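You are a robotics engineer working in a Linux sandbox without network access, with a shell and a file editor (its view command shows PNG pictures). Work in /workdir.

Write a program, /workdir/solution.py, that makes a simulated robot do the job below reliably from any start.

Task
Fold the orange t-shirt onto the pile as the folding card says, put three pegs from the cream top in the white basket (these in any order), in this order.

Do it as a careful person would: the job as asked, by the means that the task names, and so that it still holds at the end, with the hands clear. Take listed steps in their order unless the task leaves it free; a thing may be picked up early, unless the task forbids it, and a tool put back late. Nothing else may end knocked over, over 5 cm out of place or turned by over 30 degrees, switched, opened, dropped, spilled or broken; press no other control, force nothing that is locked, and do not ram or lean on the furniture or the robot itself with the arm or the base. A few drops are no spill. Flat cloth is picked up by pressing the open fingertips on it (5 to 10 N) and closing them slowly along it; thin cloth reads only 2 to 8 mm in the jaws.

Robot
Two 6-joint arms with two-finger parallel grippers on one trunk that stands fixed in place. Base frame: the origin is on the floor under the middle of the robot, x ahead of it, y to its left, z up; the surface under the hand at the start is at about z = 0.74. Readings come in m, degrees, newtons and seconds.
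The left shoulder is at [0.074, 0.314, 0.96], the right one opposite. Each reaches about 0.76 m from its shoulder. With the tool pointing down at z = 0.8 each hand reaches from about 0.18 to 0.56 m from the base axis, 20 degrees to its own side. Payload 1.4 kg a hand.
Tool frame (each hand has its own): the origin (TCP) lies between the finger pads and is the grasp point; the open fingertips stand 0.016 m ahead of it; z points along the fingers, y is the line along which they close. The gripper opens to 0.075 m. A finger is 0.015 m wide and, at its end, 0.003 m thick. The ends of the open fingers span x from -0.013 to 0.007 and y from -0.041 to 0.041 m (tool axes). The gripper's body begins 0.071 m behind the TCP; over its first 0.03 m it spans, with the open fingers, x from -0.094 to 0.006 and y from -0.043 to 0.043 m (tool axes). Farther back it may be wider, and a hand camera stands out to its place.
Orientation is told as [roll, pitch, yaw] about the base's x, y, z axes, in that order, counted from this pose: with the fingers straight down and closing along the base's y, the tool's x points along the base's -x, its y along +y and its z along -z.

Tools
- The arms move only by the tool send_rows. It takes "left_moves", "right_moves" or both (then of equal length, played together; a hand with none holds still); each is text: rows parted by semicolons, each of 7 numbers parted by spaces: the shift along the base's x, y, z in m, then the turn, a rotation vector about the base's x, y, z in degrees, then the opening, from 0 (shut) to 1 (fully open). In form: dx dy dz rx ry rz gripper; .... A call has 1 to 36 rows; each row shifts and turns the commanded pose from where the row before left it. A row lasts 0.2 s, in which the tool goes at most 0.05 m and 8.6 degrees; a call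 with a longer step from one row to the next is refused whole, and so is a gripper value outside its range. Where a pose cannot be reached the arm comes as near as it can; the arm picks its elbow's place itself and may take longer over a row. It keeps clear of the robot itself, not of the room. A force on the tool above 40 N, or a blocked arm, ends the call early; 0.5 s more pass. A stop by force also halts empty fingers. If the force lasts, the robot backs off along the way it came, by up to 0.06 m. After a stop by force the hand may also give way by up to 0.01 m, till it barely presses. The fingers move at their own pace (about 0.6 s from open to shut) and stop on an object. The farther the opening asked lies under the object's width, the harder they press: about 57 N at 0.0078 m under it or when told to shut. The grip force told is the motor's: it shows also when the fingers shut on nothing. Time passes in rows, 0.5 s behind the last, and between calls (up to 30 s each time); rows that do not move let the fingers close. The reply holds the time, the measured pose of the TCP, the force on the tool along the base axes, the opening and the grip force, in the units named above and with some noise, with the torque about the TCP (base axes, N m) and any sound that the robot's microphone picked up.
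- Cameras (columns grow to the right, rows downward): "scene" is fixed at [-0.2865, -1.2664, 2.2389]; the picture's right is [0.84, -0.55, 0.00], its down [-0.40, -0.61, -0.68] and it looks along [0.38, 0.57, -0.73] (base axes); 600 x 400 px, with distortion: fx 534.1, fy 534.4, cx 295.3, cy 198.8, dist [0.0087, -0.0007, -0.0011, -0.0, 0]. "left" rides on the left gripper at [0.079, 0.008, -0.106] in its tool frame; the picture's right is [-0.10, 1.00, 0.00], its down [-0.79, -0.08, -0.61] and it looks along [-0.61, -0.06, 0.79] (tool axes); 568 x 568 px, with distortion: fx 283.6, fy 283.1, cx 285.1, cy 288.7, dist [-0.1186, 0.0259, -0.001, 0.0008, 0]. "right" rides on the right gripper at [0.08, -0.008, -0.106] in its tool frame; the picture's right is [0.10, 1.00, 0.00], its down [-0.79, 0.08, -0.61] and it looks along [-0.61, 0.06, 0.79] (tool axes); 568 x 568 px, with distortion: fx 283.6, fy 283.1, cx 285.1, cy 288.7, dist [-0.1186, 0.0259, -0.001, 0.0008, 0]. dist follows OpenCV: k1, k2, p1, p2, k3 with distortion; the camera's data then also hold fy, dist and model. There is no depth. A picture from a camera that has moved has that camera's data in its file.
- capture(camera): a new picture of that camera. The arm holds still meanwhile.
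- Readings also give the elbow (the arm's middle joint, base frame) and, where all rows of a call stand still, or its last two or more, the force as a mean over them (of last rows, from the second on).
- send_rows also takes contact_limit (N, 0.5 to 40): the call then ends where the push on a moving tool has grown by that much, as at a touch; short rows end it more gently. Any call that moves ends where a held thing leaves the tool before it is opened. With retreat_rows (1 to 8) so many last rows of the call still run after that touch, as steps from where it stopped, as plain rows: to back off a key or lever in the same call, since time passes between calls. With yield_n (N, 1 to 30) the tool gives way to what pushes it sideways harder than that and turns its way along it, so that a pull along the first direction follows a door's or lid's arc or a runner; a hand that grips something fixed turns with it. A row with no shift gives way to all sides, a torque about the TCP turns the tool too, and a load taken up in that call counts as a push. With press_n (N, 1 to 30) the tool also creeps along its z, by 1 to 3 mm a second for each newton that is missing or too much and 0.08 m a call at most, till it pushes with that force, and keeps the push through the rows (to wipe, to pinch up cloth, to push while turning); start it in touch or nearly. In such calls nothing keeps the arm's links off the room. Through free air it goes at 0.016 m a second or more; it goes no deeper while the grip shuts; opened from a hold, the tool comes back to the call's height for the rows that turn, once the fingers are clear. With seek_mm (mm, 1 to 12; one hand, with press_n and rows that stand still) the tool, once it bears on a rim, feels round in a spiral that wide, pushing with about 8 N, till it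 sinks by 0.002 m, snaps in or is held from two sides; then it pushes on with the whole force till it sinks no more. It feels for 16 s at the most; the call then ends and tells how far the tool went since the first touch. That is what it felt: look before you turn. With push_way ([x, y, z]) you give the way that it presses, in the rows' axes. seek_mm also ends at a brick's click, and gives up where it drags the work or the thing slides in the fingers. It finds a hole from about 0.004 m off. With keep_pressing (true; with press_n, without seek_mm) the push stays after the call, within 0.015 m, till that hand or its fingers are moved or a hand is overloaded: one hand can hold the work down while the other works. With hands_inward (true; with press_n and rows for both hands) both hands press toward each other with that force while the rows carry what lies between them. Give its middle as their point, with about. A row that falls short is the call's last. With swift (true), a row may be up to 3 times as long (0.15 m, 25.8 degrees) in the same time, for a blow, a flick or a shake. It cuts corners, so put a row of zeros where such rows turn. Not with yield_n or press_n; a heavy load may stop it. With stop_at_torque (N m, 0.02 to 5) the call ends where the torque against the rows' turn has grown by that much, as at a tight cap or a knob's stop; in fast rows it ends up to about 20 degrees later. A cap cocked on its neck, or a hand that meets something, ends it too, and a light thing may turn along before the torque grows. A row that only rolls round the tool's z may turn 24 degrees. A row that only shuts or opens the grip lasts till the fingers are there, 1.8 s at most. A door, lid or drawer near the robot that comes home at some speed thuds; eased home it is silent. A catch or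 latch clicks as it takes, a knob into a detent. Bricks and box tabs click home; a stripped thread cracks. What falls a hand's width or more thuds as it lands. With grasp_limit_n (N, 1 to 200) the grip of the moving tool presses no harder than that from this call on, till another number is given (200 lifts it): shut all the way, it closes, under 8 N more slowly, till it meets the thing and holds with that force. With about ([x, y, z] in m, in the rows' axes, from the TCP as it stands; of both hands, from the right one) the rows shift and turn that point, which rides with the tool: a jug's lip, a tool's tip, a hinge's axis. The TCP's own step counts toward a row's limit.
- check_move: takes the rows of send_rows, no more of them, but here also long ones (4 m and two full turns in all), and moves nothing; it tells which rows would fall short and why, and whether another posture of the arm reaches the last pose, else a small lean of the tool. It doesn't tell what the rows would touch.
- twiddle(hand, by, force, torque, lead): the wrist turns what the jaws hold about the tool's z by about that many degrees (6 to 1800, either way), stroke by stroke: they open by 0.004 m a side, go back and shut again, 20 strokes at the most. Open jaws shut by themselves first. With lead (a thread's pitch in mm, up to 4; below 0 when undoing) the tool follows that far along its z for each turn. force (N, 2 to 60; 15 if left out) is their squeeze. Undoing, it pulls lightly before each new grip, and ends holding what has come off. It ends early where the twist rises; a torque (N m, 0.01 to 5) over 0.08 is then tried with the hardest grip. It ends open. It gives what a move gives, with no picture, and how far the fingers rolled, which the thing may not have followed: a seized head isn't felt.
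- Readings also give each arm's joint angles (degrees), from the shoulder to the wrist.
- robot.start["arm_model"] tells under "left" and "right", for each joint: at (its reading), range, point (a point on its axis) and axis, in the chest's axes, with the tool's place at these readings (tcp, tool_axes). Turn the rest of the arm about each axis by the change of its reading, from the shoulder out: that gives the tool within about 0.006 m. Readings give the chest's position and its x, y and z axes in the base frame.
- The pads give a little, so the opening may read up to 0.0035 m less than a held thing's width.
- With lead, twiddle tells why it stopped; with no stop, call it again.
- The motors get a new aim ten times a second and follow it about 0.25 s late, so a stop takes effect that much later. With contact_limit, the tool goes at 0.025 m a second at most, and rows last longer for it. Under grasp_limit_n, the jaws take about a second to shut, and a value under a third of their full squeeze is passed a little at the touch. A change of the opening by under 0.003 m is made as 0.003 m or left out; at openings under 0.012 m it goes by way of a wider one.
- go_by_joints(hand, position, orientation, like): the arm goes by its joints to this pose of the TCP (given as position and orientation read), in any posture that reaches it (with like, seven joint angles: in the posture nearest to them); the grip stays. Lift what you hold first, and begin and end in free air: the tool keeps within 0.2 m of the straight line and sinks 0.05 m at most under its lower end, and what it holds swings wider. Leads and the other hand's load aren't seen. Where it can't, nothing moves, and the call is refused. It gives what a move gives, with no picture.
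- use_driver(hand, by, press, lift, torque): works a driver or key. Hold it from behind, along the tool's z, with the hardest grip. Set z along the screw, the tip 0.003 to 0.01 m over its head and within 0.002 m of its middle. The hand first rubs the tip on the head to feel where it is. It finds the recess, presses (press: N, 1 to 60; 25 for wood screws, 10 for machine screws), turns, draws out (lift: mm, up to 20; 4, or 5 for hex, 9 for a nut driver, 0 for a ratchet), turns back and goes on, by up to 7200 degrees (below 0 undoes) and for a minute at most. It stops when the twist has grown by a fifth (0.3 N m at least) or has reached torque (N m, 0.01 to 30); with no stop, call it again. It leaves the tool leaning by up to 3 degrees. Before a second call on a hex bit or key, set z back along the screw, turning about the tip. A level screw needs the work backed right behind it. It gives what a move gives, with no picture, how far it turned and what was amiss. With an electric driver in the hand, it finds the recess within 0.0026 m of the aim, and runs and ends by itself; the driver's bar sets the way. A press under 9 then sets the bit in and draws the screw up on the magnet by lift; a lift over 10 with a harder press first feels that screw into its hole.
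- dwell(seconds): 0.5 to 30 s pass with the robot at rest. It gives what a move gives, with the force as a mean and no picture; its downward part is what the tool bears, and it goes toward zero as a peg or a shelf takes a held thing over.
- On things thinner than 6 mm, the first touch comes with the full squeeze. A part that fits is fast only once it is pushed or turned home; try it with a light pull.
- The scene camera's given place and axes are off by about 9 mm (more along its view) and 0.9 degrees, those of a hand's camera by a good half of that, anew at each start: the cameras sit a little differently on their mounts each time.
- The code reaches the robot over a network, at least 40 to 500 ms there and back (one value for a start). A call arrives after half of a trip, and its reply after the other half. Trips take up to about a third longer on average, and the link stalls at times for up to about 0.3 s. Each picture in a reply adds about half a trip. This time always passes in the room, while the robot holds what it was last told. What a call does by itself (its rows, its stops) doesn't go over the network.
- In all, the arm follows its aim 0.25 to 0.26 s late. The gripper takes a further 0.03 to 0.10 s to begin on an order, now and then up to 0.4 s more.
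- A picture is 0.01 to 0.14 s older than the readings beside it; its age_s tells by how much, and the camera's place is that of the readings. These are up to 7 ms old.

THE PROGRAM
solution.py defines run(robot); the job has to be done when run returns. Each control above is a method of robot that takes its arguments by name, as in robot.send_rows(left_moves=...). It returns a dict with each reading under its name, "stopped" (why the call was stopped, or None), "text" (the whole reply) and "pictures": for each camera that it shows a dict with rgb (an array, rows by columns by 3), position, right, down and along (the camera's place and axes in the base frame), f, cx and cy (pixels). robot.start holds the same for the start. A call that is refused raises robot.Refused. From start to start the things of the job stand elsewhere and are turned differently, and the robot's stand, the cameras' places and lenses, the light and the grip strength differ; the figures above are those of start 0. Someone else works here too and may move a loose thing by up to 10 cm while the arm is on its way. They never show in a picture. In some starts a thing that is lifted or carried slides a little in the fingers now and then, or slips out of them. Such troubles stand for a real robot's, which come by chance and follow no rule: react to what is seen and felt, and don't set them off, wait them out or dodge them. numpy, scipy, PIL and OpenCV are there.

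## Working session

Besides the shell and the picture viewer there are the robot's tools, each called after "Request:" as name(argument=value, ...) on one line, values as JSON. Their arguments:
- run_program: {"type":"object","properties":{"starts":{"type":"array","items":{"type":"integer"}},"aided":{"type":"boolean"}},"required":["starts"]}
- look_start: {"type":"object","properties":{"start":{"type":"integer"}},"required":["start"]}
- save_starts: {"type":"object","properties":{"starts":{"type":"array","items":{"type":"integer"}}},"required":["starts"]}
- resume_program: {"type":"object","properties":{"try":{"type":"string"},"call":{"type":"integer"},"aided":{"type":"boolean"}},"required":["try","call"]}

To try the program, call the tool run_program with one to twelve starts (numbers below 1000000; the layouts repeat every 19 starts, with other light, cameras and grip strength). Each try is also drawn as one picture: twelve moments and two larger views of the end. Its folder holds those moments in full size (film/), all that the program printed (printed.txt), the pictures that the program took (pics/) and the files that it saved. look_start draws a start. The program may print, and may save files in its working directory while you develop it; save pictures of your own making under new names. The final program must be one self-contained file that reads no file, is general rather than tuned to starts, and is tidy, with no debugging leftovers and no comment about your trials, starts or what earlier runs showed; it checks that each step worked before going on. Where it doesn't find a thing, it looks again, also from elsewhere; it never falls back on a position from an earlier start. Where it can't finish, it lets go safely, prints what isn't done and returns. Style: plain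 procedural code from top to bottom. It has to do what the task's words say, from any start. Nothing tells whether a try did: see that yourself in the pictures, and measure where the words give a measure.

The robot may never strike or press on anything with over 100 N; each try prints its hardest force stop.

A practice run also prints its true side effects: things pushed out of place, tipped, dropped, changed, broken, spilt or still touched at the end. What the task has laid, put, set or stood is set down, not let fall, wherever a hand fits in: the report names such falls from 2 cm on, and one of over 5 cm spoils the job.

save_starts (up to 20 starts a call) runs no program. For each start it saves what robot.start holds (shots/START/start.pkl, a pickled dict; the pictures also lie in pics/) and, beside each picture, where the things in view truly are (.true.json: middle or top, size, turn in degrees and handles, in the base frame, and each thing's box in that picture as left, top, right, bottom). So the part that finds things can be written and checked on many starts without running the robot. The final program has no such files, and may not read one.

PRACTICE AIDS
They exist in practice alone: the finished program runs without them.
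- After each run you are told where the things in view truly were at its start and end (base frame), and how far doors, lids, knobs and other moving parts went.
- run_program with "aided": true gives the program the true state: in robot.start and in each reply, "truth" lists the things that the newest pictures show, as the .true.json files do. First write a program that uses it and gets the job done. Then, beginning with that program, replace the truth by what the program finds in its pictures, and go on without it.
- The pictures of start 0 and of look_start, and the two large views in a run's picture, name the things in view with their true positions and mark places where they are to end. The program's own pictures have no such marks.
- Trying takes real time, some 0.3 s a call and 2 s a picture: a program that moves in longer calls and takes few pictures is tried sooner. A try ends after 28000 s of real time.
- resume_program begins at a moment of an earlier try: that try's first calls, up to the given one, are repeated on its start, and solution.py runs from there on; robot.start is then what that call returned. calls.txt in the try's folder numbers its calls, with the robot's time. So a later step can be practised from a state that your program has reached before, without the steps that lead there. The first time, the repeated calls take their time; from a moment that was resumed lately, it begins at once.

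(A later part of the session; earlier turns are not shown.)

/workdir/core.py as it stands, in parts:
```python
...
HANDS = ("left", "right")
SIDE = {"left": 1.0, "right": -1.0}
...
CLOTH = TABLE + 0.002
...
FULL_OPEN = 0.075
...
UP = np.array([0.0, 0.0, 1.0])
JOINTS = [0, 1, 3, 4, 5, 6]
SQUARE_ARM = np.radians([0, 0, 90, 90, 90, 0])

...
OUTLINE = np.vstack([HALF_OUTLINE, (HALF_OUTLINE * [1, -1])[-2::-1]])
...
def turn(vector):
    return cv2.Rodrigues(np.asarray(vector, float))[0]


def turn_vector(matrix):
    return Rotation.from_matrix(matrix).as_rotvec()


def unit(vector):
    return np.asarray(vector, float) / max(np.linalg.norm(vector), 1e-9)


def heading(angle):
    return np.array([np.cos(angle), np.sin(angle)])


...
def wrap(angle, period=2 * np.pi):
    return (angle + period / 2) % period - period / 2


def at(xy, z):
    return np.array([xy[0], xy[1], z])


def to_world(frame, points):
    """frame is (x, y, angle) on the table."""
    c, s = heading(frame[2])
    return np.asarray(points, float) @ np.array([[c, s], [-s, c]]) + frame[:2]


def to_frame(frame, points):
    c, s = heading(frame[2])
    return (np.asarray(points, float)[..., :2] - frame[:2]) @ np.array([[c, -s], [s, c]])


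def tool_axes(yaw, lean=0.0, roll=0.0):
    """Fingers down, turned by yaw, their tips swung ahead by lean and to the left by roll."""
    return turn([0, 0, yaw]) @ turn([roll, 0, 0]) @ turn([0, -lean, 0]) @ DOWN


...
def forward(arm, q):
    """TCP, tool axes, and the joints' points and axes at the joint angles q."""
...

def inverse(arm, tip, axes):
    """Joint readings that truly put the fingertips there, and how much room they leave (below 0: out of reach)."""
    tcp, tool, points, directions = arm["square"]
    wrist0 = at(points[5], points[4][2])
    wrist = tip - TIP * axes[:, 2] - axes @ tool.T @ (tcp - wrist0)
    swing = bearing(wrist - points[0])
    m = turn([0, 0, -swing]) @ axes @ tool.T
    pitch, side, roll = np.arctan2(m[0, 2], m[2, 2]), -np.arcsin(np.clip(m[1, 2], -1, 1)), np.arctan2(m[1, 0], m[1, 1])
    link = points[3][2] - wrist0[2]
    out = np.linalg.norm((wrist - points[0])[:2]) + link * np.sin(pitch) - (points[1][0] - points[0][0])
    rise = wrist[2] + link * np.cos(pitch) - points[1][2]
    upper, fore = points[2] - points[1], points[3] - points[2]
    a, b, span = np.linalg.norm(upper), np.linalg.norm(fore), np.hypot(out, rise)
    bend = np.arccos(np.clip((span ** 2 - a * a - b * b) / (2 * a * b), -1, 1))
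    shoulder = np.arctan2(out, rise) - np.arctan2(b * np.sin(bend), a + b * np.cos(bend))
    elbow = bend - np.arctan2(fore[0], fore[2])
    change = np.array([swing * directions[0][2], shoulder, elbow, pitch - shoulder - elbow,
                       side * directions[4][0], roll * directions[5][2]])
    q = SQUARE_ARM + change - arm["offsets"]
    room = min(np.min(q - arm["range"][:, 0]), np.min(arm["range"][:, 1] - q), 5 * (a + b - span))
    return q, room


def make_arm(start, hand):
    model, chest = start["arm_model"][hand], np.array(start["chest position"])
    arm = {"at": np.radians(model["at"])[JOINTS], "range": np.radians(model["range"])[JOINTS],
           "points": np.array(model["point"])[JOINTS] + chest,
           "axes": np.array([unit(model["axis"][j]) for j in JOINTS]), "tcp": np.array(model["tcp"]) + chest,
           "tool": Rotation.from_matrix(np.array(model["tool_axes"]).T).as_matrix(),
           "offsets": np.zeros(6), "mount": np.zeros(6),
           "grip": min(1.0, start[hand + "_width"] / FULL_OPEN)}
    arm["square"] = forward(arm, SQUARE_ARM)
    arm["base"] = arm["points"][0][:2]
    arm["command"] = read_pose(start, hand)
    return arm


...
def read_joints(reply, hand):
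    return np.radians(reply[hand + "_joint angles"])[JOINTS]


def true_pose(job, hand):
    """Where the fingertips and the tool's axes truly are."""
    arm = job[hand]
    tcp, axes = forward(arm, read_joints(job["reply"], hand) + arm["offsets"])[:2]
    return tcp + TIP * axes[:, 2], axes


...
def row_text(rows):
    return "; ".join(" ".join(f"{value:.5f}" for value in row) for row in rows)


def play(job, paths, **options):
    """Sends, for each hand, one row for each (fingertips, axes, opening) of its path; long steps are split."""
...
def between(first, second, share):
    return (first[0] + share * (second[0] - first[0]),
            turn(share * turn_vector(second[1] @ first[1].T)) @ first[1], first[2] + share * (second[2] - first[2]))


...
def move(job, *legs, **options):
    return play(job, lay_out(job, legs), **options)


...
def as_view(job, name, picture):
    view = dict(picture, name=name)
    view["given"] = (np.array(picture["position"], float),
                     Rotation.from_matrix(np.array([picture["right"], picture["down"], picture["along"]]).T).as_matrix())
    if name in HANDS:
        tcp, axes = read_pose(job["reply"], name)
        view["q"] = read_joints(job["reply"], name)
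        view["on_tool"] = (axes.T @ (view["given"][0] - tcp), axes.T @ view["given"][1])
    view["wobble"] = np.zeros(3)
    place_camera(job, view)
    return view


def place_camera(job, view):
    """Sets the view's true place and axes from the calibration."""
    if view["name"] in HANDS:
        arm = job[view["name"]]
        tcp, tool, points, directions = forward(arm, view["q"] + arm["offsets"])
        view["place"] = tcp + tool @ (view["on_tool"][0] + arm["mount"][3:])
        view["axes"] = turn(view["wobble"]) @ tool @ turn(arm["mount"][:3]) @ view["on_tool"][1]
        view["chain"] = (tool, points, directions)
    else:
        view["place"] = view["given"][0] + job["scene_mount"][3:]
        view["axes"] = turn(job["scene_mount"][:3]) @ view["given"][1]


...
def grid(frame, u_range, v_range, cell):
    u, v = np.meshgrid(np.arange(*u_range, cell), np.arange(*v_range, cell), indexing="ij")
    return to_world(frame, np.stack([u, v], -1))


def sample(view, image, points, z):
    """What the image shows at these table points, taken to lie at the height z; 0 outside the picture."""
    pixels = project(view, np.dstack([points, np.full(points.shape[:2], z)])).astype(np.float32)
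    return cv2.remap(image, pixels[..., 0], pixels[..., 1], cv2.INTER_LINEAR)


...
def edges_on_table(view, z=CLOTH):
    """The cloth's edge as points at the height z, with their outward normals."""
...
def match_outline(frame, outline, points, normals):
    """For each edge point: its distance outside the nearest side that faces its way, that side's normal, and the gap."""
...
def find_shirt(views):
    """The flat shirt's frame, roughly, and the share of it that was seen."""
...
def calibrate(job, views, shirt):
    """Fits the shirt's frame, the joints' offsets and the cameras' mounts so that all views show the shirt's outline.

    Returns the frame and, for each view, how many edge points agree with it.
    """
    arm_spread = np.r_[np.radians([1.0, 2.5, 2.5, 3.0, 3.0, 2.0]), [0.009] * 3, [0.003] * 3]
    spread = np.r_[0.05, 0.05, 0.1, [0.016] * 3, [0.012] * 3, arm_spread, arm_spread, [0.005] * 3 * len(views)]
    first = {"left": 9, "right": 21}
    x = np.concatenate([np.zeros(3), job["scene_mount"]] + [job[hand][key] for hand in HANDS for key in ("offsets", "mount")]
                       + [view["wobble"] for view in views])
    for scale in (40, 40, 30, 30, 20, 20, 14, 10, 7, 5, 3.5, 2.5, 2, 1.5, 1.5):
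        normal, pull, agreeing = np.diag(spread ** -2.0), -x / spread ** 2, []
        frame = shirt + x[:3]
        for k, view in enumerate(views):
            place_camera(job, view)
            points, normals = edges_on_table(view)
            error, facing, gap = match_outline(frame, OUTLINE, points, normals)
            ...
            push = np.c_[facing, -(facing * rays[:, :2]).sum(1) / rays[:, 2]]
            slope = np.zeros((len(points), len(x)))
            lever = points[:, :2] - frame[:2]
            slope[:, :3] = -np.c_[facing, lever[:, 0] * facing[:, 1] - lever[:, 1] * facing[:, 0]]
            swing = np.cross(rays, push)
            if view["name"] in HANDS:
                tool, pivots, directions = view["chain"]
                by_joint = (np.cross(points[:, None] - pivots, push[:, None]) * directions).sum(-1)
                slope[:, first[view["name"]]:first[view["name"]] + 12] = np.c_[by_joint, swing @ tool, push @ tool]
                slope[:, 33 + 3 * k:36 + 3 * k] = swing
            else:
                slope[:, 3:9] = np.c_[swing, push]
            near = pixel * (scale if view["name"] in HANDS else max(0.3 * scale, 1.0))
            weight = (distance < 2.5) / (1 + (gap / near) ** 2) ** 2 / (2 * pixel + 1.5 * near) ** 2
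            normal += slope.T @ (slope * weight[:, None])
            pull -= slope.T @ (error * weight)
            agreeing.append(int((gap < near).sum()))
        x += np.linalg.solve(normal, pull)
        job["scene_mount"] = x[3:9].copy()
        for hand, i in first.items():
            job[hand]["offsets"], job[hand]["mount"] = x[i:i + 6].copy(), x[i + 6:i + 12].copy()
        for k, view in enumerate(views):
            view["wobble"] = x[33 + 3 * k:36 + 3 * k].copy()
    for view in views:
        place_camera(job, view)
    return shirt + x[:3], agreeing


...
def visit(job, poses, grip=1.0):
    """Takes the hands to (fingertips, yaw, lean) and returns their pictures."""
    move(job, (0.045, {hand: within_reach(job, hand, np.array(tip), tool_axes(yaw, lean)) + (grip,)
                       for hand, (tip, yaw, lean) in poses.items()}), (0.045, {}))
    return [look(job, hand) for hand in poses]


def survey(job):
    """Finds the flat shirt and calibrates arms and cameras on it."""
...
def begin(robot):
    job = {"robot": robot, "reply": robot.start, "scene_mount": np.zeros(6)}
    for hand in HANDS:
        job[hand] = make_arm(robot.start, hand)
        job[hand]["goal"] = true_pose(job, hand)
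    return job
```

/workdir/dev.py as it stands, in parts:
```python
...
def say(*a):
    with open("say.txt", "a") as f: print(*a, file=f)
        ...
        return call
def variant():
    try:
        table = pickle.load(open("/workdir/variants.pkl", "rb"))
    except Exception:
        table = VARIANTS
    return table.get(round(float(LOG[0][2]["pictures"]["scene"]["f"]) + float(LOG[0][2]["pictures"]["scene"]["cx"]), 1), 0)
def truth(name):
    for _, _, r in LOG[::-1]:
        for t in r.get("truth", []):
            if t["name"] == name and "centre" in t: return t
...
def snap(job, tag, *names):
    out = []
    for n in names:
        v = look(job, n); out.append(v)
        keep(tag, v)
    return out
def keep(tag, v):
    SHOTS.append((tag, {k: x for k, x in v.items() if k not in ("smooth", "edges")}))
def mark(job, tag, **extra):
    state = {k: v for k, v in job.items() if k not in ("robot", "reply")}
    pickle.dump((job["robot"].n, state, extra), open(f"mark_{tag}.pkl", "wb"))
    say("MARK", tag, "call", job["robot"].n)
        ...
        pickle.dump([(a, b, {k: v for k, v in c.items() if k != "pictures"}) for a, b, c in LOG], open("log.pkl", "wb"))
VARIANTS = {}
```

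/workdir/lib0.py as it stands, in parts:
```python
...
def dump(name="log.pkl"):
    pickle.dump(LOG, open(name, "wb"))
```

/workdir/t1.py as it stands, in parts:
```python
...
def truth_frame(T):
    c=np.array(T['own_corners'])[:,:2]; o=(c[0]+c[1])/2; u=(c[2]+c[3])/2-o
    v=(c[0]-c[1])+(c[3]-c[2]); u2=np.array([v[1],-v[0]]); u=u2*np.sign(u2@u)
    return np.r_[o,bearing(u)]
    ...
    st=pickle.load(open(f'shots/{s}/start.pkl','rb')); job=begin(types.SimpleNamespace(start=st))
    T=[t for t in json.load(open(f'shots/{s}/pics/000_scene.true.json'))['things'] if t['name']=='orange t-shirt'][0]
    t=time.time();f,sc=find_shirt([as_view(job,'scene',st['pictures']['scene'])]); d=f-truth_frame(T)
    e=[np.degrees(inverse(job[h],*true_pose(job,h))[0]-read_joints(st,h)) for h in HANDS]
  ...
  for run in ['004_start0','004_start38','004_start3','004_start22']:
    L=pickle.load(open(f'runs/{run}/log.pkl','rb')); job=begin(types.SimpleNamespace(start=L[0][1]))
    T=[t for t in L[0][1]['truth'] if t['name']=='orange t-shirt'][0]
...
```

```bash
cd /workdir; head -1 runs/005_start2/say.txt; for d in runs/005*; do echo $d $(grep -o "wall=[0-9]*" $d/say.txt | tail -1); grep -E "RES|reach|Error|Trouble" $d/say.txt | cut -c1-300; done
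```

```text
runs/005_start11 wall=36
RES err [6.5 5.2] 0.34 [228, 195, 147, 118, 36, 245, 362, 241, 235, 232, 229]
RES   [ 0.5 -1.1  1.8 -4.1  0.9  0.6] [-0.1 -0.1 -0. ] [2.  0.2 1.7]
RES   [-0.8  1.  -1.6 -0.9 -3.6  2.5] [ 0.2 -0.6  0.1] [-5.2  1.4 -0.5]
runs/005_start14 wall=31
RES err [-13.9  -1.4] 0.21 [166, 189, 128, 154, 144, 221, 296, 249, 237, 167, 178]
RES   [ 1.   1.6 -0.2  1.8  1.3 -0.8] [-0.  -0.3 -0. ] [-3.2  1.2 -1.6]
RES   [ 0.   0.1  1.1  1.6 -0.6  1.7] [-0.1 -0.1 -0.1] [-4.2  4.4  1.2]
runs/005_start2 wall=37
RES err [-5.3  7.4] 0.87 [161, 303, 117, 169, 86, 221, 342, 210, 240, 152, 230]
RES   [ 1.   1.7  0.6 -0.9 -0.4 -1.6] [-0.  -0.6  0.1] [-7.6 -0.6  2. ]
RES   [ 1.2 -1.6  1.6  0.3  1.4  1.5] [ 0.2 -0.1  0.1] [ 1.1 -0.6  0.8]
runs/005_start38 wall=32
RES err [ 7.3 17.6] 3.05 [211, 264, 81, 159, 25, 235, 357, 226, 244, 206, 220]
RES   [-0.3  1.7 -1.   4.2  3.5  0.8] [ 0.  -0.5  0. ] [-3.9 -1.7  0.5]
RES   [ 2.5 -1.6  1.  -2.8 -0.2  0.5] [ 0.1 -0.  -0.2] [ 1.8  3.8 -0.9]
runs/005_start4 wall=32
RES err [-13.3  -3.8] 0.26 [221, 202, 138, 157, 61, 277, 374, 226, 251, 206, 260]
RES   [ 1.4 -0.1  2.2 -1.3 -1.1  2.9] [-1.  -0.5 -0.4] [-5.3  2.3  4. ]
RES   [ 0.7 -0.1  1.   1.8  2.4 -1.5] [ 0.1 -0.1 -0.1] [ 1.1 -0.4 -0.4]
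runs/005_start7 wall=37
RES err [-2.7 -0.3] -0.93 [176, 160, 172, 116, 89, 282, 223, 266, 259, 228, 208]
RES   [ 1.3  0.8  0.8 -1.2  2.6 -2.2] [-0.7 -0.5  0.1] [-3.7  0.4  1.4]
RES   [ 1.2  1.4 -0.8  2.5  0.9  2.8] [-0.5 -0.4 -0.1] [-0.8  3.9  0.2]
runs/005_start8 wall=39
RES err [ -7.2 -12.9] -2.01 [267, 213, 171, 111, 71, 348, 216, 263, 218, 230, 207]
RES   [ 1.  -0.1  1.8 -1.6 -2.5  2.8] [-0.1 -0.2 -0.1] [-5.3 -1.7  2.7]
RES   [0.8 0.6 1.9 0.7 1.9 0.5] [ 0.3 -0.4  0.1] [-4.8 -0.6  2.3]
runs/005_start9 wall=30
RES err [-5.1 -5.2] -1.53 [114, 221, 144, 136, 93, 324, 227, 251, 201, 207, 190]
RES   [ 1.7  1.3 -2.7  2.8  4.  -2.4] [-0.4 -0.6  0.3] [ 0.6 -1.6 -4.7]
RES   [-0.9 -0.6  2.3 -0.5 -2.7  0.1] [ 0.3 -0.7  0.2] [-0.9 -2.2  1.1]
```

```bash
cd /workdir; for d in runs/005*; do stat -c '%y' $d/say.txt | cut -c12-19; done | sort | tr '\n' ' '; cat > fit4.py <<'EOF'
from t1 import *
import glob
from scipy.optimize import least_squares
def pnp(v,fr):
    c0,R0=v['place'].copy(),v['axes'].copy()
    for scale in (40,30,20,14,10,7,5,3,2,2,1.5,1.5,1.5):
        P,n=edges_on_table(v); e,f,gap=match_outline(fr,OUTLINE,P,n)
        rays=P-v['place']; d=np.linalg.norm(rays,axis=1); px=d*d/-rays[:,2]/v['f']
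        push=np.c_[f,-(f*rays[:,:2]).sum(1)/rays[:,2]]
        Jm=np.c_[np.cross(rays,push),push]; w=1/(1+(gap/(px*scale))**2)**2/(0.0015**2+px**2)/6
        H=Jm.T@(Jm*w[:,None]); x=np.linalg.solve(H+np.diag([1/.05**2]*3+[1/.02**2]*3),-Jm.T@(e*w))
        v['axes']=turn(x[:3])@v['axes']; v['place']=v['place']+x[3:]
    return H,int((gap<2*px).sum())
D=[]
for run in sorted(glob.glob('runs/004*')+glob.glob('runs/005*')):
    L=pickle.load(open(run+'/log.pkl','rb'))
    if '004' in run:
        st=L[0][1]; job=begin(types.SimpleNamespace(start=st)); V=[]; reads=[]
        for tag,r,c in L:
            if 't' in r: job['reply']=r; reads.append(r)
            if tag.startswith('cap'): V+=[as_view(job,n,p) for n,p in r['pictures'].items()]
        fr=truth_frame([t for t in st['truth'] if t['name']=='orange t-shirt'][0]); calibrate(job,V,fr)
    else:
        st=L[0][2]; job=pickle.load(open(run+'/mark_survey.pkl','rb'))[1]; V=[v for t,v in pickle.load(open(run+'/shots.pkl','rb'))]
        reads=[c for a,b,c in L if 't' in c]; fr=truth_frame([t for t in st['truth'] if t['name']=='orange t-shirt'][0])
    for v in V:
        if v['name']=='scene': continue
        h=v['name'];H,n=pnp(v,fr)
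        if n<100: continue
        qs=[read_joints(r,h) for r in reads]; i=[k for k,q in enumerate(qs) if np.allclose(q,v['q'])][0]
        tcp,tool,P,A=forward(job[h],v['q']); c0=tcp+tool@v['on_tool'][0]; R0=tool@v['on_tool'][1]
        D.append(dict(run=run,h=h,H=H,q=v['q'],dq=v['q']-qs[i-1],place=v['place'],axes=v['axes'],on_tool=v['on_tool'],arm=job[h],F=np.r_[reads[i][h+'_force'],reads[i][h+'_moment']]))
pickle.dump(D,open('D.pkl','wb')); print(len(D))
EOF
python3 fit4.py
cat > fit5.py <<'EOF'
from t1 import *
D=pickle.load(open('D.pkl','rb'))
keys=sorted({(d['run'],d['h']) for d in D})
def grav(P,A,R):
    ms=[((P[1]+P[2])/2,1.0,1),((P[2]+P[3])/2,1.0,2),(P[3],0.4,2),(P[4],0.4,3),(P[5]+R[:,2]*0.04,0.8,5)]
    return np.array([sum(np.cross(c-P[j],[0,0,-9.81*w])@A[j] for c,w,k in ms if k>=j) for j in range(6)])
def lin(off):
    for d in D:
        o=off.get((d['run'],d['h']),np.zeros(6))
        tcp,tool,P,A=forward(d['arm'],d['q']+o); c=tcp+tool@d['on_tool'][0]; R=tool@d['on_tool'][1]
        d['J']=np.vstack([A.T,np.cross(A,c-P).T]); d['y']=np.r_[turn_vector(d['axes']@R.T),d['place']-c]+d['J']@o
        d['M']=np.block([[tool,np.zeros((3,3))],[np.zeros((3,3)),tool]]); d['g']=grav(P,A,tool); d['P']=P;d['A']=A;d['c']=c;d['tool']=tool
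        C=np.linalg.inv(d['H']+np.eye(6)*10)+np.diag([0.001**2]*3+[0.0005**2]*3); d['W']=np.linalg.cholesky(np.linalg.inv(C)).T
        d['tau']=np.vstack([np.cross(A,tcp-P).T,A.T]).T@d['F']
def tw(a,P,c): return np.r_[a,np.cross(a,c-P)]
G={};Lc={}
for j in range(6):
    G[f'g{j}']=lambda d,j=j:d['J'][:,j]*d['g'][j]*0.01
    G[f'sg{j}']=lambda d,j=j:d['J'][:,j]*np.tanh(d['g'][j]/0.1)*0.01
    G[f'dir{j}']=lambda d,j=j:d['J'][:,j]*np.tanh(d['dq'][j]/0.03)*0.01
    G[f'tau{j}']=lambda d,j=j:d['J'][:,j]*d['tau'][j]*0.01
    G[f'q{j}']=lambda d,j=j:d['J'][:,j]*(d['q'][j]-SQUARE_ARM[j])*0.01
    G[f'o{j}']=lambda d,j=j:d['J'][:,j]*0.02
    Lc[f'Lq{j}']=lambda d,j=j:d['J'][:,j]*(d['q'][j]-SQUARE_ARM[j])*0.01
    Lc[f'Ldir{j}']=lambda d,j=j:d['J'][:,j]*np.tanh(d['dq'][j]/0.03)*0.004
    Lc[f'Lg{j}']=lambda d,j=j:d['J'][:,j]*d['g'][j]*0.003
for k in range(3):
    Lc[f'Lbt{k}']=lambda d,k=k:np.eye(6)[3+k]*0.004
    Lc[f'Lbr{k}']=lambda d,k=k:tw(np.eye(3)[k],d['P'][0],d['c'])*0.008
    G[f'bt{k}']=lambda d,k=k:np.eye(6)[3+k]*0.01
    G[f'm{k}']=lambda d,k=k:d['M'][:,k]*0.01
    G[f'mt{k}']=lambda d,k=k:d['M'][:,3+k]*0.01
for j in (1,2): Lc[f'Llen{j}']=lambda d,j=j:np.r_[0,0,0,unit(d['P'][j+1]-d['P'][j])]*0.002
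so=np.radians([1,2.5,2.5,3,3,2]);sm=np.r_[[0.009]*3,[0.003]*3]
def solve(gs,ls):
    nl=12+len(ls);n=len(gs)+nl*len(keys);A=np.zeros((6*len(D),n));b=np.zeros(6*len(D))
    for i,d in enumerate(D):
        k=len(gs)+nl*keys.index((d['run'],d['h']));s=slice(6*i,6*i+6)
        for a,g in enumerate(gs): A[s,a]=d['W']@G[g](d)
        A[s,k:k+nl]=d['W']@np.c_[d['J']*so,d['M']*sm,np.array([Lc[l](d) for l in ls]).reshape(-1,6).T]; b[s]=d['W']@d['y']
    w=np.ones(len(b))
    for it in range(3):
        N=A.T@(A*w[:,None])+np.eye(n); x=np.linalg.solve(N,A.T@(b*w)); r=((A@x-b)**2).reshape(-1,6).sum(1); w=np.repeat(1/(1+r/30),6)
    return (30*np.log(1+r/30)).sum()+x@x+np.linalg.slogdet(N)[1],x,np.median(r),nl
lin({})
_,x,_,nl=solve([],[]); lin({k:x[nl*i:nl*i+6]*so for i,k in enumerate(keys)})
gs=[];ls=[];cur=solve(gs,ls);print(cur[0],cur[2])
for it in range(14):
    c=[(solve(gs+[g],ls)[0],g) for g in G if g not in gs]+[(solve(gs,ls+[l])[0],l) for l in Lc if l not in ls]
    c.sort(); (gs if c[0][1] in G else ls).append(c[0][1]); cur=solve(gs,ls)
    print([(round(a),b) for a,b in c[:3]],round(cur[2],1))
x=cur[1];print(dict(zip(gs,x[:len(gs)].round(2).tolist())));X=x[len(gs):].reshape(len(keys),-1);print(ls);print(X.mean(0),X.std(0))
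EOF
time OMP_NUM_THREADS=2 python3 fit5.py
```

```text
08:22:51 08:22:51 08:22:55 08:22:55 08:22:55 08:22:56 08:23:28 08:23:29 168
4875.224388888274 17.18355247343804
[(4575, 'Lbt0'), (4612, 'dir0'), (4613, 'Lbr0')] 14.6
[(4341, 'Lbr0'), (4351, 'dir0'), (4380, 'Ldir0')] 10.0
[(4127, 'dir0'), (4159, 'Ldir0'), (4195, 'q0')] 8.9
[(3988, 'g3'), (4041, 'Lbt2'), (4056, 'bt2')] 8.2
[(3943, 'Lbr1'), (3945, 'Lbt2'), (3946, 'Llen1')] 7.6
[(3899, 'Llen1'), (3899, 'Lbt2'), (3908, 'Lbt1')] 6.8
[(3862, 'Lbt1'), (3868, 'Lbt2'), (3876, 'Lq1')] 6.6
[(3832, 'Lbt2'), (3847, 'tau4'), (3849, 'Lq1')] 5.8
[(3815, 'tau4'), (3820, 'mt0'), (3823, 'bt0')] 5.8
[(3803, 'q0'), (3803, 'mt0'), (3806, 'bt0')] 5.7
[(3795, 'mt0'), (3796, 'o0'), (3797, 'bt0')] 5.7
[(3788, 'dir5'), (3789, 'o0'), (3790, 'tau5')] 5.6
[(3783, 'o0'), (3785, 'tau5'), (3785, 'Lq4')] 5.6
[(3779, 'bt0'), (3779, 'tau5'), (3780, 'Lq4')] 5.5
{'dir0': -0.26, 'g3': 1.46, 'tau4': 0.85, 'q0': -0.72, 'mt0': -0.22, 'dir5': -0.17, 'o0': 0.55, 'bt0': 0.23}
['Lbt0', 'Lbr0', 'Lbr1', 'Llen1', 'Lbt1', 'Lbt2']
[ 0.   0.1  0.1 -0.1  0.2  0.2 -0.3 -0.6 -0.  -0.   0.1  0.1  0.   0.  -1.  -0.8 -0.1 -0.3] [0.6 0.4 0.6 0.9 0.7 0.8 0.7 0.6 0.3 1.9 0.9 1.1 1.7 1.3 0.7 0.7 0.9 0.9]
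real	1m44.841s
user	3m13.696s
sys	0m7.033s
```

```bash
cd /workdir
python3 - <<'EOF'
s=open('core.py').read()
s=s.replace('''SQUARE_ARM = np''','''WRIST_SAG = 0.021
SQUARE_ARM = np''')
s=s.replace('''def inverse(arm, tip, axes):
    """Joint readings that truly put the fingertips there, and how much room they leave (below 0: out of reach)."""
    tcp, tool, points, directions = arm["square"]
''','''def true_forward(arm, q):
    """As forward, from the joints' readings, with the calibrated offsets, the wrist's sag and the arm's true stand."""
    q = q + arm["offsets"]
    q[3] -= WRIST_SAG * np.sin(np.sum((q - SQUARE_ARM)[1:4]))
    tcp, tool, points, directions = forward(arm, q)
    tilt, foot = turn(arm["stand"][:3]), arm["points"][0]
    shift = foot - tilt @ foot + arm["stand"][3:]
    return tilt @ tcp + shift, tilt @ tool, points @ tilt.T + shift, directions @ tilt.T


def inverse(arm, tip, axes):
    """Joint readings that truly put the fingertips there, and how much room they leave (below 0: out of reach)."""
    tcp, tool, points, directions = arm["square"]
    untilt = turn(-arm["stand"][:3])
    tip, axes = points[0] + untilt @ (tip - arm["stand"][3:] - points[0]), untilt @ axes
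''')
s=s.replace("elbow, pitch - shoulder - elbow,","elbow, pitch + WRIST_SAG * np.sin(pitch) - shoulder - elbow,")
s=s.replace('''"offsets": np.zeros(6), "mount": np.zeros(6),''','''"offsets": np.zeros(6), "mount": np.zeros(6), "stand": np.zeros(6),''')
s=s.replace('''    arm = job[hand]
    tcp, axes = forward(arm, read_joints(job["reply"], hand) + arm["offsets"])[:2]''','''    tcp, axes = true_forward(job[hand], read_joints(job["reply"], hand))[:2]''')
s=s.replace('''forward(arm, view["q"] + arm["offsets"])''','''true_forward(arm, view["q"])''')
s=s.replace('''np.radians([1.0, 2.5, 2.5, 3.0, 3.0, 2.0]), [0.009] * 3, [0.003] * 3]''','''np.radians([0.8, 1.2, 1.6, 2.8, 2.3, 1.8]), [0.006] * 3, [0.003] * 3,
                       0.009, 0.007, 0.0001, 0.006, 0.005, 0.004]''')
s=s.replace('''[0.005] * 3 * len(views)]''','''[0.003] * 3 * len(views)]''')
s=s.replace('''{"left": 9, "right": 21}''','''{"left": 9, "right": 27}''')
s=s.replace('''("offsets", "mount")]''','''("offsets", "mount", "stand")]''')
s=s.replace('''                slope[:, first[view["name"]]:first[view["name"]] + 12] = np.c_[by_joint, swing @ tool, push @ tool]
                slope[:, 33 + 3 * k:36 + 3 * k] = swing''','''                i = first[view["name"]]
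                slope[:, i:i + 18] = np.c_[by_joint, swing @ tool, push @ tool, np.cross(points - pivots[0], push), push]
                slope[:, 45 + 3 * k:48 + 3 * k] = swing''')
s=s.replace('''job[hand]["offsets"], job[hand]["mount"] = x[i:i + 6].copy(), x[i + 6:i + 12].copy()''','''job[hand]["offsets"], job[hand]["mount"], job[hand]["stand"] = x[i:i + 18].reshape(3, 6).copy()''')
s=s.replace("x[33 + 3 * k:36 + 3 * k].copy()","x[45 + 3 * k:48 + 3 * k].copy()")
s=s.replace('''        place_camera(job, view)
    return shirt + x[:3], agreeing''','''        place_camera(job, view)
    for hand in HANDS:
        job[hand]["goal"] = true_pose(job, hand)
    return shirt + x[:3], agreeing''')
open('core.py','w').write(s)
s=open('dev.py').read()
s=s[:s.index("def variant():")]+'''def start_number():
    return int(os.getcwd().split("start")[-1].split("_")[0])
'''+s[s.index("def truth(name)"):]
s=s.replace("VARIANTS = {}\n","")
open('dev.py','w').write(s)
EOF
cat > t3.py <<'EOF'
from t1 import *
import glob,os
D=pickle.load(open('D.pkl','rb'))
for run in sorted(glob.glob('runs/005*')):
    L=pickle.load(open(run+'/log.pkl','rb')); st=L[0][2]; job=begin(types.SimpleNamespace(start=st))
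    V=[dict(v,wobble=np.zeros(3)) for t,v in pickle.load(open(run+'/shots.pkl','rb'))]
    for v in V: place_camera(job,v)
    fr=truth_frame([t for t in st['truth'] if t['name']=='orange t-shirt'][0])
    f,_=find_shirt(V[:2]); f,n=calibrate(job,V[:2],f); f,n=calibrate(job,V,f)
    e=[]
    for d in D:
        if d['run']==run:
            tcp,tool=true_forward(job[d['h']],d['q'])[:2]; tt=d['axes']@d['on_tool'][1].T; t=d['place']-tt@d['on_tool'][0]
            e.append(np.r_[to_frame(f,tcp)-to_frame(fr,t),tcp[2]-t[2]]*1000)
    e=np.array(e); print(run,(f-fr)[:2]*1000,np.degrees(wrap(f[2]-fr[2])).round(1),'tcp err rms',np.sqrt((e**2).mean(0)),n, np.degrees(inverse(job['left'],*true_pose(job,'left'))[0]-read_joints(st,'left')).round(2).max())
EOF
python3 t3.py
```

```text
runs/005_start11 [ 8.1 10.1] 0.4 tcp err rms [5.  5.2 3.8] [225, 186, 149, 153, 35, 237, 362, 235, 240, 220, 235] 0.01
runs/005_start14 [-9.3  0.7] 0.4 tcp err rms [4.5 5.1 4.5] [169, 178, 145, 154, 144, 221, 292, 235, 234, 165, 176] 0.01
runs/005_start2 [-5.  7.] 0.8 tcp err rms [7.  6.3 7.8] [157, 309, 109, 169, 86, 210, 339, 178, 238, 185, 225] 0.02
runs/005_start38 [ 2.9 12.7] 2.2 tcp err rms [5.2 4.1 2.8] [214, 260, 130, 159, 30, 247, 355, 228, 239, 206, 218] 0.01
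runs/005_start4 [-10.6  -1.8] 0.0 tcp err rms [7.4 2.7 4.9] [218, 200, 148, 157, 60, 270, 374, 230, 251, 215, 265] 0.01
runs/005_start7 [-3.1 -0.5] -0.6 tcp err rms [4.1 5.2 4. ] [179, 169, 168, 121, 86, 290, 218, 267, 243, 215, 230] 0.01
runs/005_start8 [ -4.6 -12.7] -1.8 tcp err rms [6.8 5.8 4. ] [276, 212, 171, 112, 75, 349, 220, 274, 220, 232, 208] 0.01
runs/005_start9 [-5.9 -0.7] -0.4 tcp err rms [6.2 3.7 4.5] [115, 205, 149, 150, 98, 330, 210, 217, 199, 197, 193] 0.02
```

```bash
cd /workdir; cat > cloth.py <<'EOF'


# ---------------------------------------------------------------- cloth

def settle(job, hands, tolerance=0.003, tries=2, weights=(1, 1, 1)):
    """Shifts the command by what the soft joints have fallen short of the goal."""
    for _ in range(tries):
        goals = {hand: job[hand]["goal"] for hand in hands}
        misses = {hand: (goals[hand][0] - true_pose(job, hand)[0]) * weights for hand in hands}
        if max(np.linalg.norm(miss) for miss in misses.values()) < tolerance:
            return
        nudge(job, misses)
        for hand in hands:
            job[hand]["goal"] = goals[hand]


def nudge(job, shifts):
    rows = {hand + "_moves": row_text([np.r_[np.clip(shift, -0.025, 0.025), 0, 0, 0, job[hand]["grip"]]])
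            for hand, shift in shifts.items()}
    job["reply"] = job["robot"].send_rows(**rows)
    for hand, shift in shifts.items():
        job[hand]["command"] = (job[hand]["command"][0] + np.clip(shift, -0.025, 0.025), job[hand]["command"][1])


def pinch(job, grasps, top=CLOTH, force=6):
    """grasps gives each hand (middle between the open fingers, middle when shut, axes, opening in m)."""
    move(job, (0.045, {hand: (at(g[0], top + 0.05), g[2], g[3] / FULL_OPEN) for hand, g in grasps.items()}),
         (0.02, {hand: (at(g[0], top + 0.008), None, None) for hand, g in grasps.items()}))
    say("above", *[(true_pose(job, h)[0] - job[h]["goal"][0]) * 1000 for h in grasps])
    paths = {}
    for hand, (first, last, axes, opening) in grasps.items():
        start, end = (at(first, top + 0.008), axes, opening / FULL_OPEN), (at(last, top + 0.008) - 0.001 * UP, axes, 0.0)
        paths[hand] = [start] * 5 + [between(start, end, s) for s in (0.2, 0.4, 0.6, 0.75, 1.0)] + [end] * 2
    play(job, paths, press_n=force)
    say("pinched", *[(true_pose(job, h)[0] - job[h]["goal"][0]) * 1000 for h in grasps])
    for hand in grasps:
        tcp, axes = job[hand]["command"]
        job[hand]["command"] = (at(tcp, job["reply"][hand + "_position"][2] - 0.013), axes)
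        job[hand]["goal"] = (true_pose(job, hand)[0], job[hand]["goal"][1])
    return {hand: job["reply"][hand + "_width"] for hand in grasps}


def overview(job, xy, tag):
    views = visit(job, {hand: ([max(xy[0] - 0.12, 0.25), xy[1] + SIDE[hand] * 0.14, 0.97], -SIDE[hand] * 0.3, 0.05) for hand in HANDS})
    for v in views: keep(tag, v)
    return views
EOF
cat > e4.py <<'EOF'


def run(robot):
    job = begin(robot)
    k = start_number() // 19 % 6
    shirt, agreeing, views = survey(job)
    mark(job, "survey", shirt=shirt)
    sg = np.sign(to_frame(shirt, np.zeros(2))[1])
    collar_left = np.sin(shirt[2]) > 0
    hem, sleeve = ("right", "left") if collar_left else ("left", "right")
    ahead = shirt[2] - sg * np.pi / 2
    mode, op, l0, l1 = [("u", 0.04, 0, 0), ("u", 0.03, 0.4, -0.3), ("v", 0.035, 0, 0), ("w", 0.04, 0, 0), ("v", 0.03, 0, -0.5), ("u", 0.022, 0, 0)][k]
    say("variant", mode, op, l0, l1)
    if mode == "u":
        uv = {hem: ([0.008 + op / 2, 0.152], [0.008 + op, 0.152]), sleeve: ([0.346 - op / 2, 0.230], [0.346 - op, 0.230])}
        yaw = {h: ahead for h in HANDS}
    elif mode == "v":
        uv = {hem: ([0.018, 0.161 - op / 2], [0.018, 0.161 - op]), sleeve: ([0.33, 0.242 - op / 2], [0.33, 0.242 - op])}
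        yaw = {h: ahead - SIDE[h] * np.pi / 2 for h in HANDS}
    else:
        uv = {hem: ([0.018, 0.174 - op / 2], [0.018, 0.174 - op / 2]), sleeve: ([0.33, 0.258 - op / 2], [0.33, 0.258 - op / 2])}
        yaw = {h: ahead - SIDE[h] * np.pi / 2 for h in HANDS}
    W = lambda p: to_world(shirt, [p[0], sg * p[1]])
    ax = lambda h, l: turn(l * np.cross(at(heading(ahead), 0), UP)) @ tool_axes(yaw[h])
    say(pinch(job, {h: (W(uv[h][0]), W(uv[h][1]), ax(h, l0), op) for h in HANDS}))
    snap(job, "pinch", "left", "right")
    held = {h: (uv[h][1][0], uv[h][1][1] - (op / 2 if mode == "w" else 0)) for h in HANDS}
    def pose(h, t):
        r = held[h][1] - 0.09
        return (at(W([held[h][0], 0.09 + (r - 0.004) * np.cos(t)]), CLOTH + 0.008 + 0.85 * r * np.sin(t) + 0.008 * np.sin(t)), ax(h, l0 + (l1 - l0) * t / np.pi), 0.0)
    play(job, {h: [pose(h, t) for t in np.linspace(0.25, np.pi / 2, 6)] for h in HANDS})
    snap(job, "mid", "left", "right", "scene")
    play(job, {h: [pose(h, t) for t in np.linspace(np.pi / 2, np.pi, 9)[1:]] for h in HANDS})
    say("end", *[(true_pose(job, h)[0] - job[h]["goal"][0]) * 1000 for h in HANDS])
    snap(job, "end", "left", "right")
    fwd = at(heading(ahead), 0)
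    move(job, (0.01, {h: (job[h]["goal"][0] + 0.002 * UP, None, 0.45) for h in HANDS}), (0.0004, {h: (job[h]["goal"][0] + 0.003 * UP, None, None) for h in HANDS}),
         (0.015, {h: (job[h]["goal"][0] + 0.05 * UP + 0.02 * fwd, None, None) for h in HANDS}))
    overview(job, to_world(shirt, [0.22, 0]), "done")
    snap(job, "done", "scene")
    mark(job, "near", shirt=shirt)
EOF
cat > sheet.py <<'EOF'
import sys,pickle,glob
from core import *
# sheet.py out scale spec runs...   spec: comma list of tag[:cam][@o][#n]; @o = top view; one row per run
out,sc,spec=sys.argv[1],float(sys.argv[2]),sys.argv[3].split(',')
H=int(400*sc);rows=[]
import os
XR=eval(os.environ.get('XR','(0.15,0.8)'));YR=eval(os.environ.get('YR','(-0.35,0.35)'));Z=float(os.environ.get('Z',CLOTH));NC=int(os.environ.get('NC',99))
tiles=[]
for run in sys.argv[4:]:
    S=pickle.load(open(run+'/shots.pkl','rb'));row=[]
    for sp in spec:
        idx=None
        if '#' in sp: sp,idx=sp.split('#');idx=int(idx)
        o='@' in sp; sp=sp.replace('@o','');tag,_,cam=sp.partition(':')
        V=[(t,v) for t,v in S if (t==tag or (tag.endswith('*') and t.startswith(tag[:-1]))) and (not cam or v['name']==cam)]
        if idx is not None: V=V[idx:][:1]
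        for t,v in V:
            if o:
                cell=(XR[1]-XR[0])/H; im=sample(v,v['rgb'],grid(np.zeros(3),XR,YR,cell),Z)[::-1,::-1][:H]
            else:
                im=v['rgb'] if v['name']=='scene' else v['rgb'][::-1,::-1][100:]
                im=cv2.resize(im,(im.shape[1]*H//im.shape[0],H),interpolation=cv2.INTER_AREA)
            im=np.ascontiguousarray(im); cv2.putText(im,run.split('start')[-1]+' '+t+' '+v['name'][0],(3,13),0,0.45,(0,255,255),1); row.append(im)
    if NC<99: tiles+=row
    elif row: rows.append(np.hstack(row))
if NC<99: rows=[np.hstack(tiles[i:i+NC]) for i in range(0,len(tiles),NC)]
W=max(r.shape[1] for r in rows)
cv2.imwrite(out,np.vstack([np.pad(r,((0,0),(0,W-r.shape[1]),(0,0))) for r in rows])[:,:,::-1])
EOF
cat core.py cloth.py e4.py dev.py > solution.py
```

```text
(no output)
```

Request:
run_program(starts=[4,23,42,61,80,99])

```text
start 4: the program ran to its end; ended at 28 s after 32 calls; force stops 0; side effects: none; picture: runs/006_start4/film.png
truly, at the start (base frame, m): orange t-shirt middle [0.466, 0.021, 0.742], its own corners (two of the hem, then the upper outer ends) [[0.588, -0.237, 0.742], [0.261, -0.177, 0.742], [0.239, 0.18, 0.743], [0.735, 0.088, 0.743]], the middle of its top edge [0.503, 0.22, 0.742], 100% lying open; peg middle [0.406, 0.571, 0.746], turned -41.0 degrees; white basket top [0.664, 0.392, 0.744], turned -13.0 degrees; peg middle [0.339, 0.445, 0.746], turned 64.0 degrees; peg middle [0.517, -0.586, 0.746], turned 110.0 degrees; white basket middle [0.664, 0.392, 0.765], turned -13.0 degrees; folded orange t-shirt middle [0.399, -0.384, 0.771], turned -90.0 degrees; folded orange t-shirt middle [0.397, -0.382, 0.75], turned -93.0 degrees
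truly, at the end (base frame, m): orange t-shirt middle [0.473, 0.018, 0.744], its own corners (two of the hem, then the upper outer ends) [[0.584, -0.237, 0.742], [0.4, -0.181, 0.753], [0.245, 0.146, 0.744], [0.731, 0.09, 0.742]], the middle of its top edge [0.496, 0.218, 0.742], 91% lying open; peg middle [0.406, 0.571, 0.746], turned -41.0 degrees; white basket top [0.664, 0.392, 0.744], turned -13.0 degrees; peg middle [0.339, 0.445, 0.746], turned 64.0 degrees; peg middle [0.517, -0.586, 0.746], turned 110.0 degrees; folded orange t-shirt middle [0.399, -0.384, 0.771], turned -90.0 degrees; folded orange t-shirt middle [0.397, -0.382, 0.75], turned -93.0 degrees

start 23: the program ran to its end; ended at 36 s after 32 calls; force stops 1, the hardest at 48 N; side effects: none; picture: runs/006_start23/film.png
truly, at the start (base frame, m): orange t-shirt middle [0.466, 0.021, 0.742], its own corners (two of the hem, then the upper outer ends) [[0.588, -0.237, 0.742], [0.261, -0.177, 0.742], [0.239, 0.18, 0.743], [0.735, 0.088, 0.743]], the middle of its top edge [0.503, 0.22, 0.742], 100% lying open; peg middle [0.406, 0.571, 0.746], turned -41.0 degrees; white basket top [0.664, 0.392, 0.744], turned -13.0 degrees; peg middle [0.339, 0.445, 0.746], turned 64.0 degrees; peg middle [0.517, -0.586, 0.746], turned 110.0 degrees; folded orange t-shirt middle [0.399, -0.384, 0.771], turned -90.0 degrees; folded orange t-shirt middle [0.397, -0.382, 0.75], turned -93.0 degrees; blue scrap tray middle [0.28, -0.61, 0.751], turned -90.0 degrees; new wheel middle [0.265, -0.745, 0.75], turned -90.0 degrees
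truly, at the end (base frame, m): orange t-shirt middle [0.466, 0.021, 0.742], its own corners (two of the hem, then the upper outer ends) [[0.588, -0.237, 0.742], [0.261, -0.177, 0.742], [0.239, 0.18, 0.743], [0.735, 0.088, 0.743]], the middle of its top edge [0.503, 0.22, 0.742], 100% lying open; peg middle [0.406, 0.571, 0.746], turned -41.0 degrees; white basket top [0.664, 0.392, 0.744], turned -13.0 degrees; peg middle [0.339, 0.445, 0.746], turned 64.0 degrees; peg middle [0.517, -0.586, 0.746], turned 110.0 degrees; folded orange t-shirt middle [0.399, -0.384, 0.771], turned -90.0 degrees; folded orange t-shirt middle [0.397, -0.382, 0.75], turned -93.0 degrees

start 42: the program ran to its end; ended at 40 s after 32 calls; force stops 0; side effects: none; picture: runs/006_start42/film.png
truly, at the start (base frame, m): orange t-shirt middle [0.466, 0.021, 0.742], its own corners (two of the hem, then the upper outer ends) [[0.588, -0.237, 0.742], [0.261, -0.177, 0.742], [0.239, 0.18, 0.743], [0.735, 0.088, 0.743]], the middle of its top edge [0.503, 0.22, 0.742], 100% lying open; peg middle [0.406, 0.571, 0.746], turned -41.0 degrees; white basket top [0.664, 0.392, 0.744], turned -13.0 degrees; peg middle [0.339, 0.445, 0.746], turned 64.0 degrees; peg middle [0.517, -0.586, 0.746], turned 110.0 degrees; folded orange t-shirt middle [0.399, -0.384, 0.771], turned -90.0 degrees; folded orange t-shirt middle [0.397, -0.382, 0.75], turned -93.0 degrees; blue scrap tray middle [0.28, -0.61, 0.751], turned -90.0 degrees; new wheel middle [0.265, -0.745, 0.75], turned -90.0 degrees; folding card middle [0.762, -0.398, 0.881], turned -88.0 degrees; white basket middle [0.664, 0.392, 0.765], turned -13.0 degrees
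truly, at the end (base frame, m): orange t-shirt middle [0.467, 0.014, 0.744], its own corners (two of the hem, then the upper outer ends) [[0.579, -0.242, 0.742], [0.334, -0.189, 0.763], [0.248, 0.145, 0.741], [0.73, 0.082, 0.742]], the middle of its top edge [0.498, 0.215, 0.742], 95% lying open; peg middle [0.406, 0.571, 0.746], turned -41.0 degrees; white basket top [0.664, 0.392, 0.744], turned -13.0 degrees; peg middle [0.339, 0.445, 0.746], turned 64.0 degrees; peg middle [0.517, -0.586, 0.746], turned 110.0 degrees; folded orange t-shirt middle [0.399, -0.384, 0.771], turned -90.0 degrees; folded orange t-shirt middle [0.397, -0.382, 0.75], turned -93.0 degrees

start 61: the program ran to its end; ended at 45 s after 32 calls; force stops 0; side effects: none; picture: runs/006_start61/film.png
truly, at the start (base frame, m): orange t-shirt middle [0.466, 0.021, 0.742], its own corners (two of the hem, then the upper outer ends) [[0.588, -0.237, 0.742], [0.261, -0.177, 0.742], [0.239, 0.18, 0.743], [0.735, 0.088, 0.743]], the middle of its top edge [0.503, 0.22, 0.742], 100% lying open; peg middle [0.406, 0.571, 0.746], turned -41.0 degrees; white basket top [0.664, 0.392, 0.744], turned -13.0 degrees; peg middle [0.339, 0.445, 0.746], turned 64.0 degrees; peg middle [0.517, -0.586, 0.746], turned 110.0 degrees; folded orange t-shirt middle [0.399, -0.384, 0.771], turned -90.0 degrees; folded orange t-shirt middle [0.397, -0.382, 0.75], turned -93.0 degrees; blue scrap tray middle [0.28, -0.61, 0.751], turned -90.0 degrees; new wheel middle [0.265, -0.745, 0.75], turned -90.0 degrees; folding card middle [0.762, -0.398, 0.881], turned -88.0 degrees
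truly, at the end (base frame, m): orange t-shirt middle [0.488, 0.019, 0.746], its own corners (two of the hem, then the upper outer ends) [[0.576, -0.235, 0.742], [0.298, -0.152, 0.758], [0.507, 0.116, 0.766], [0.726, 0.091, 0.742]], the middle of its top edge [0.492, 0.22, 0.742], 80% lying open; peg middle [0.406, 0.571, 0.746], turned -41.0 degrees; white basket top [0.664, 0.392, 0.744], turned -13.0 degrees; peg middle [0.339, 0.445, 0.746], turned 64.0 degrees; peg middle [0.517, -0.586, 0.746], turned 110.0 degrees; folded orange t-shirt middle [0.399, -0.384, 0.771], turned -90.0 degrees; folded orange t-shirt middle [0.397, -0.382, 0.75], turned -93.0 degrees

start 80: the program ran to its end; ended at 30 s after 32 calls; force stops 0; side effects: none; picture: runs/006_start80/film.png
truly, at the start (base frame, m): orange t-shirt middle [0.466, 0.021, 0.742], its own corners (two of the hem, then the upper outer ends) [[0.588, -0.237, 0.742], [0.261, -0.177, 0.742], [0.239, 0.18, 0.743], [0.735, 0.088, 0.743]], the middle of its top edge [0.503, 0.22, 0.742], 100% lying open; peg middle [0.406, 0.571, 0.746], turned -41.0 degrees; peg middle [0.339, 0.445, 0.746], turned 64.0 degrees; peg middle [0.517, -0.586, 0.746], turned 110.0 degrees; folded orange t-shirt middle [0.399, -0.384, 0.771], turned -90.0 degrees; folded orange t-shirt middle [0.397, -0.382, 0.75], turned -93.0 degrees; blue scrap tray middle [0.28, -0.61, 0.751], turned -90.0 degrees; new wheel middle [0.265, -0.745, 0.75], turned -90.0 degrees; folding card middle [0.762, -0.398, 0.881], turned -88.0 degrees
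truly, at the end (base frame, m): orange t-shirt middle [0.481, 0.018, 0.745], its own corners (two of the hem, then the upper outer ends) [[0.577, -0.236, 0.742], [0.373, -0.188, 0.768], [0.428, 0.157, 0.758], [0.725, 0.089, 0.742]], the middle of its top edge [0.492, 0.22, 0.742], 81% lying open; peg middle [0.406, 0.571, 0.746], turned -41.0 degrees; white basket top [0.664, 0.392, 0.744], turned -13.0 degrees; peg middle [0.339, 0.445, 0.746], turned 64.0 degrees; peg middle [0.517, -0.586, 0.746], turned 110.0 degrees; folded orange t-shirt middle [0.399, -0.384, 0.771], turned -90.0 degrees; folded orange t-shirt middle [0.397, -0.382, 0.75], turned -93.0 degrees

start 99: the program ran to its end; ended at 32 s after 32 calls; force stops 0; side effects: none; picture: runs/006_start99/film.png
truly, at the start (base frame, m): orange t-shirt middle [0.466, 0.021, 0.742], its own corners (two of the hem, then the upper outer ends) [[0.588, -0.237, 0.742], [0.261, -0.177, 0.742], [0.239, 0.18, 0.743], [0.735, 0.088, 0.743]], the middle of its top edge [0.503, 0.22, 0.742], 100% lying open; peg middle [0.406, 0.571, 0.746], turned -41.0 degrees; white basket top [0.664, 0.392, 0.744], turned -13.0 degrees; peg middle [0.339, 0.445, 0.746], turned 64.0 degrees; peg middle [0.517, -0.586, 0.746], turned 110.0 degrees; folded orange t-shirt middle [0.399, -0.384, 0.771], turned -90.0 degrees; folded orange t-shirt middle [0.397, -0.382, 0.75], turned -93.0 degrees; blue scrap tray middle [0.28, -0.61, 0.751], turned -90.0 degrees; new wheel middle [0.265, -0.745, 0.75], turned -90.0 degrees; folding card middle [0.762, -0.398, 0.881], turned -88.0 degrees
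truly, at the end (base frame, m): orange t-shirt middle [0.503, 0.015, 0.746], its own corners (two of the hem, then the upper outer ends) [[0.584, -0.235, 0.742], [0.293, -0.117, 0.747], [0.498, 0.126, 0.769], [0.732, 0.091, 0.742]], the middle of its top edge [0.498, 0.219, 0.742], 76% lying open; peg middle [0.406, 0.571, 0.746], turned -41.0 degrees; white basket top [0.664, 0.392, 0.744], turned -13.0 degrees; peg middle [0.339, 0.445, 0.746], turned 64.0 degrees; peg middle [0.517, -0.586, 0.746], turned 110.0 degrees; folded orange t-shirt middle [0.399, -0.384, 0.771], turned -90.0 degrees; folded orange t-shirt middle [0.397, -0.382, 0.75], turned -93.0 degrees
```

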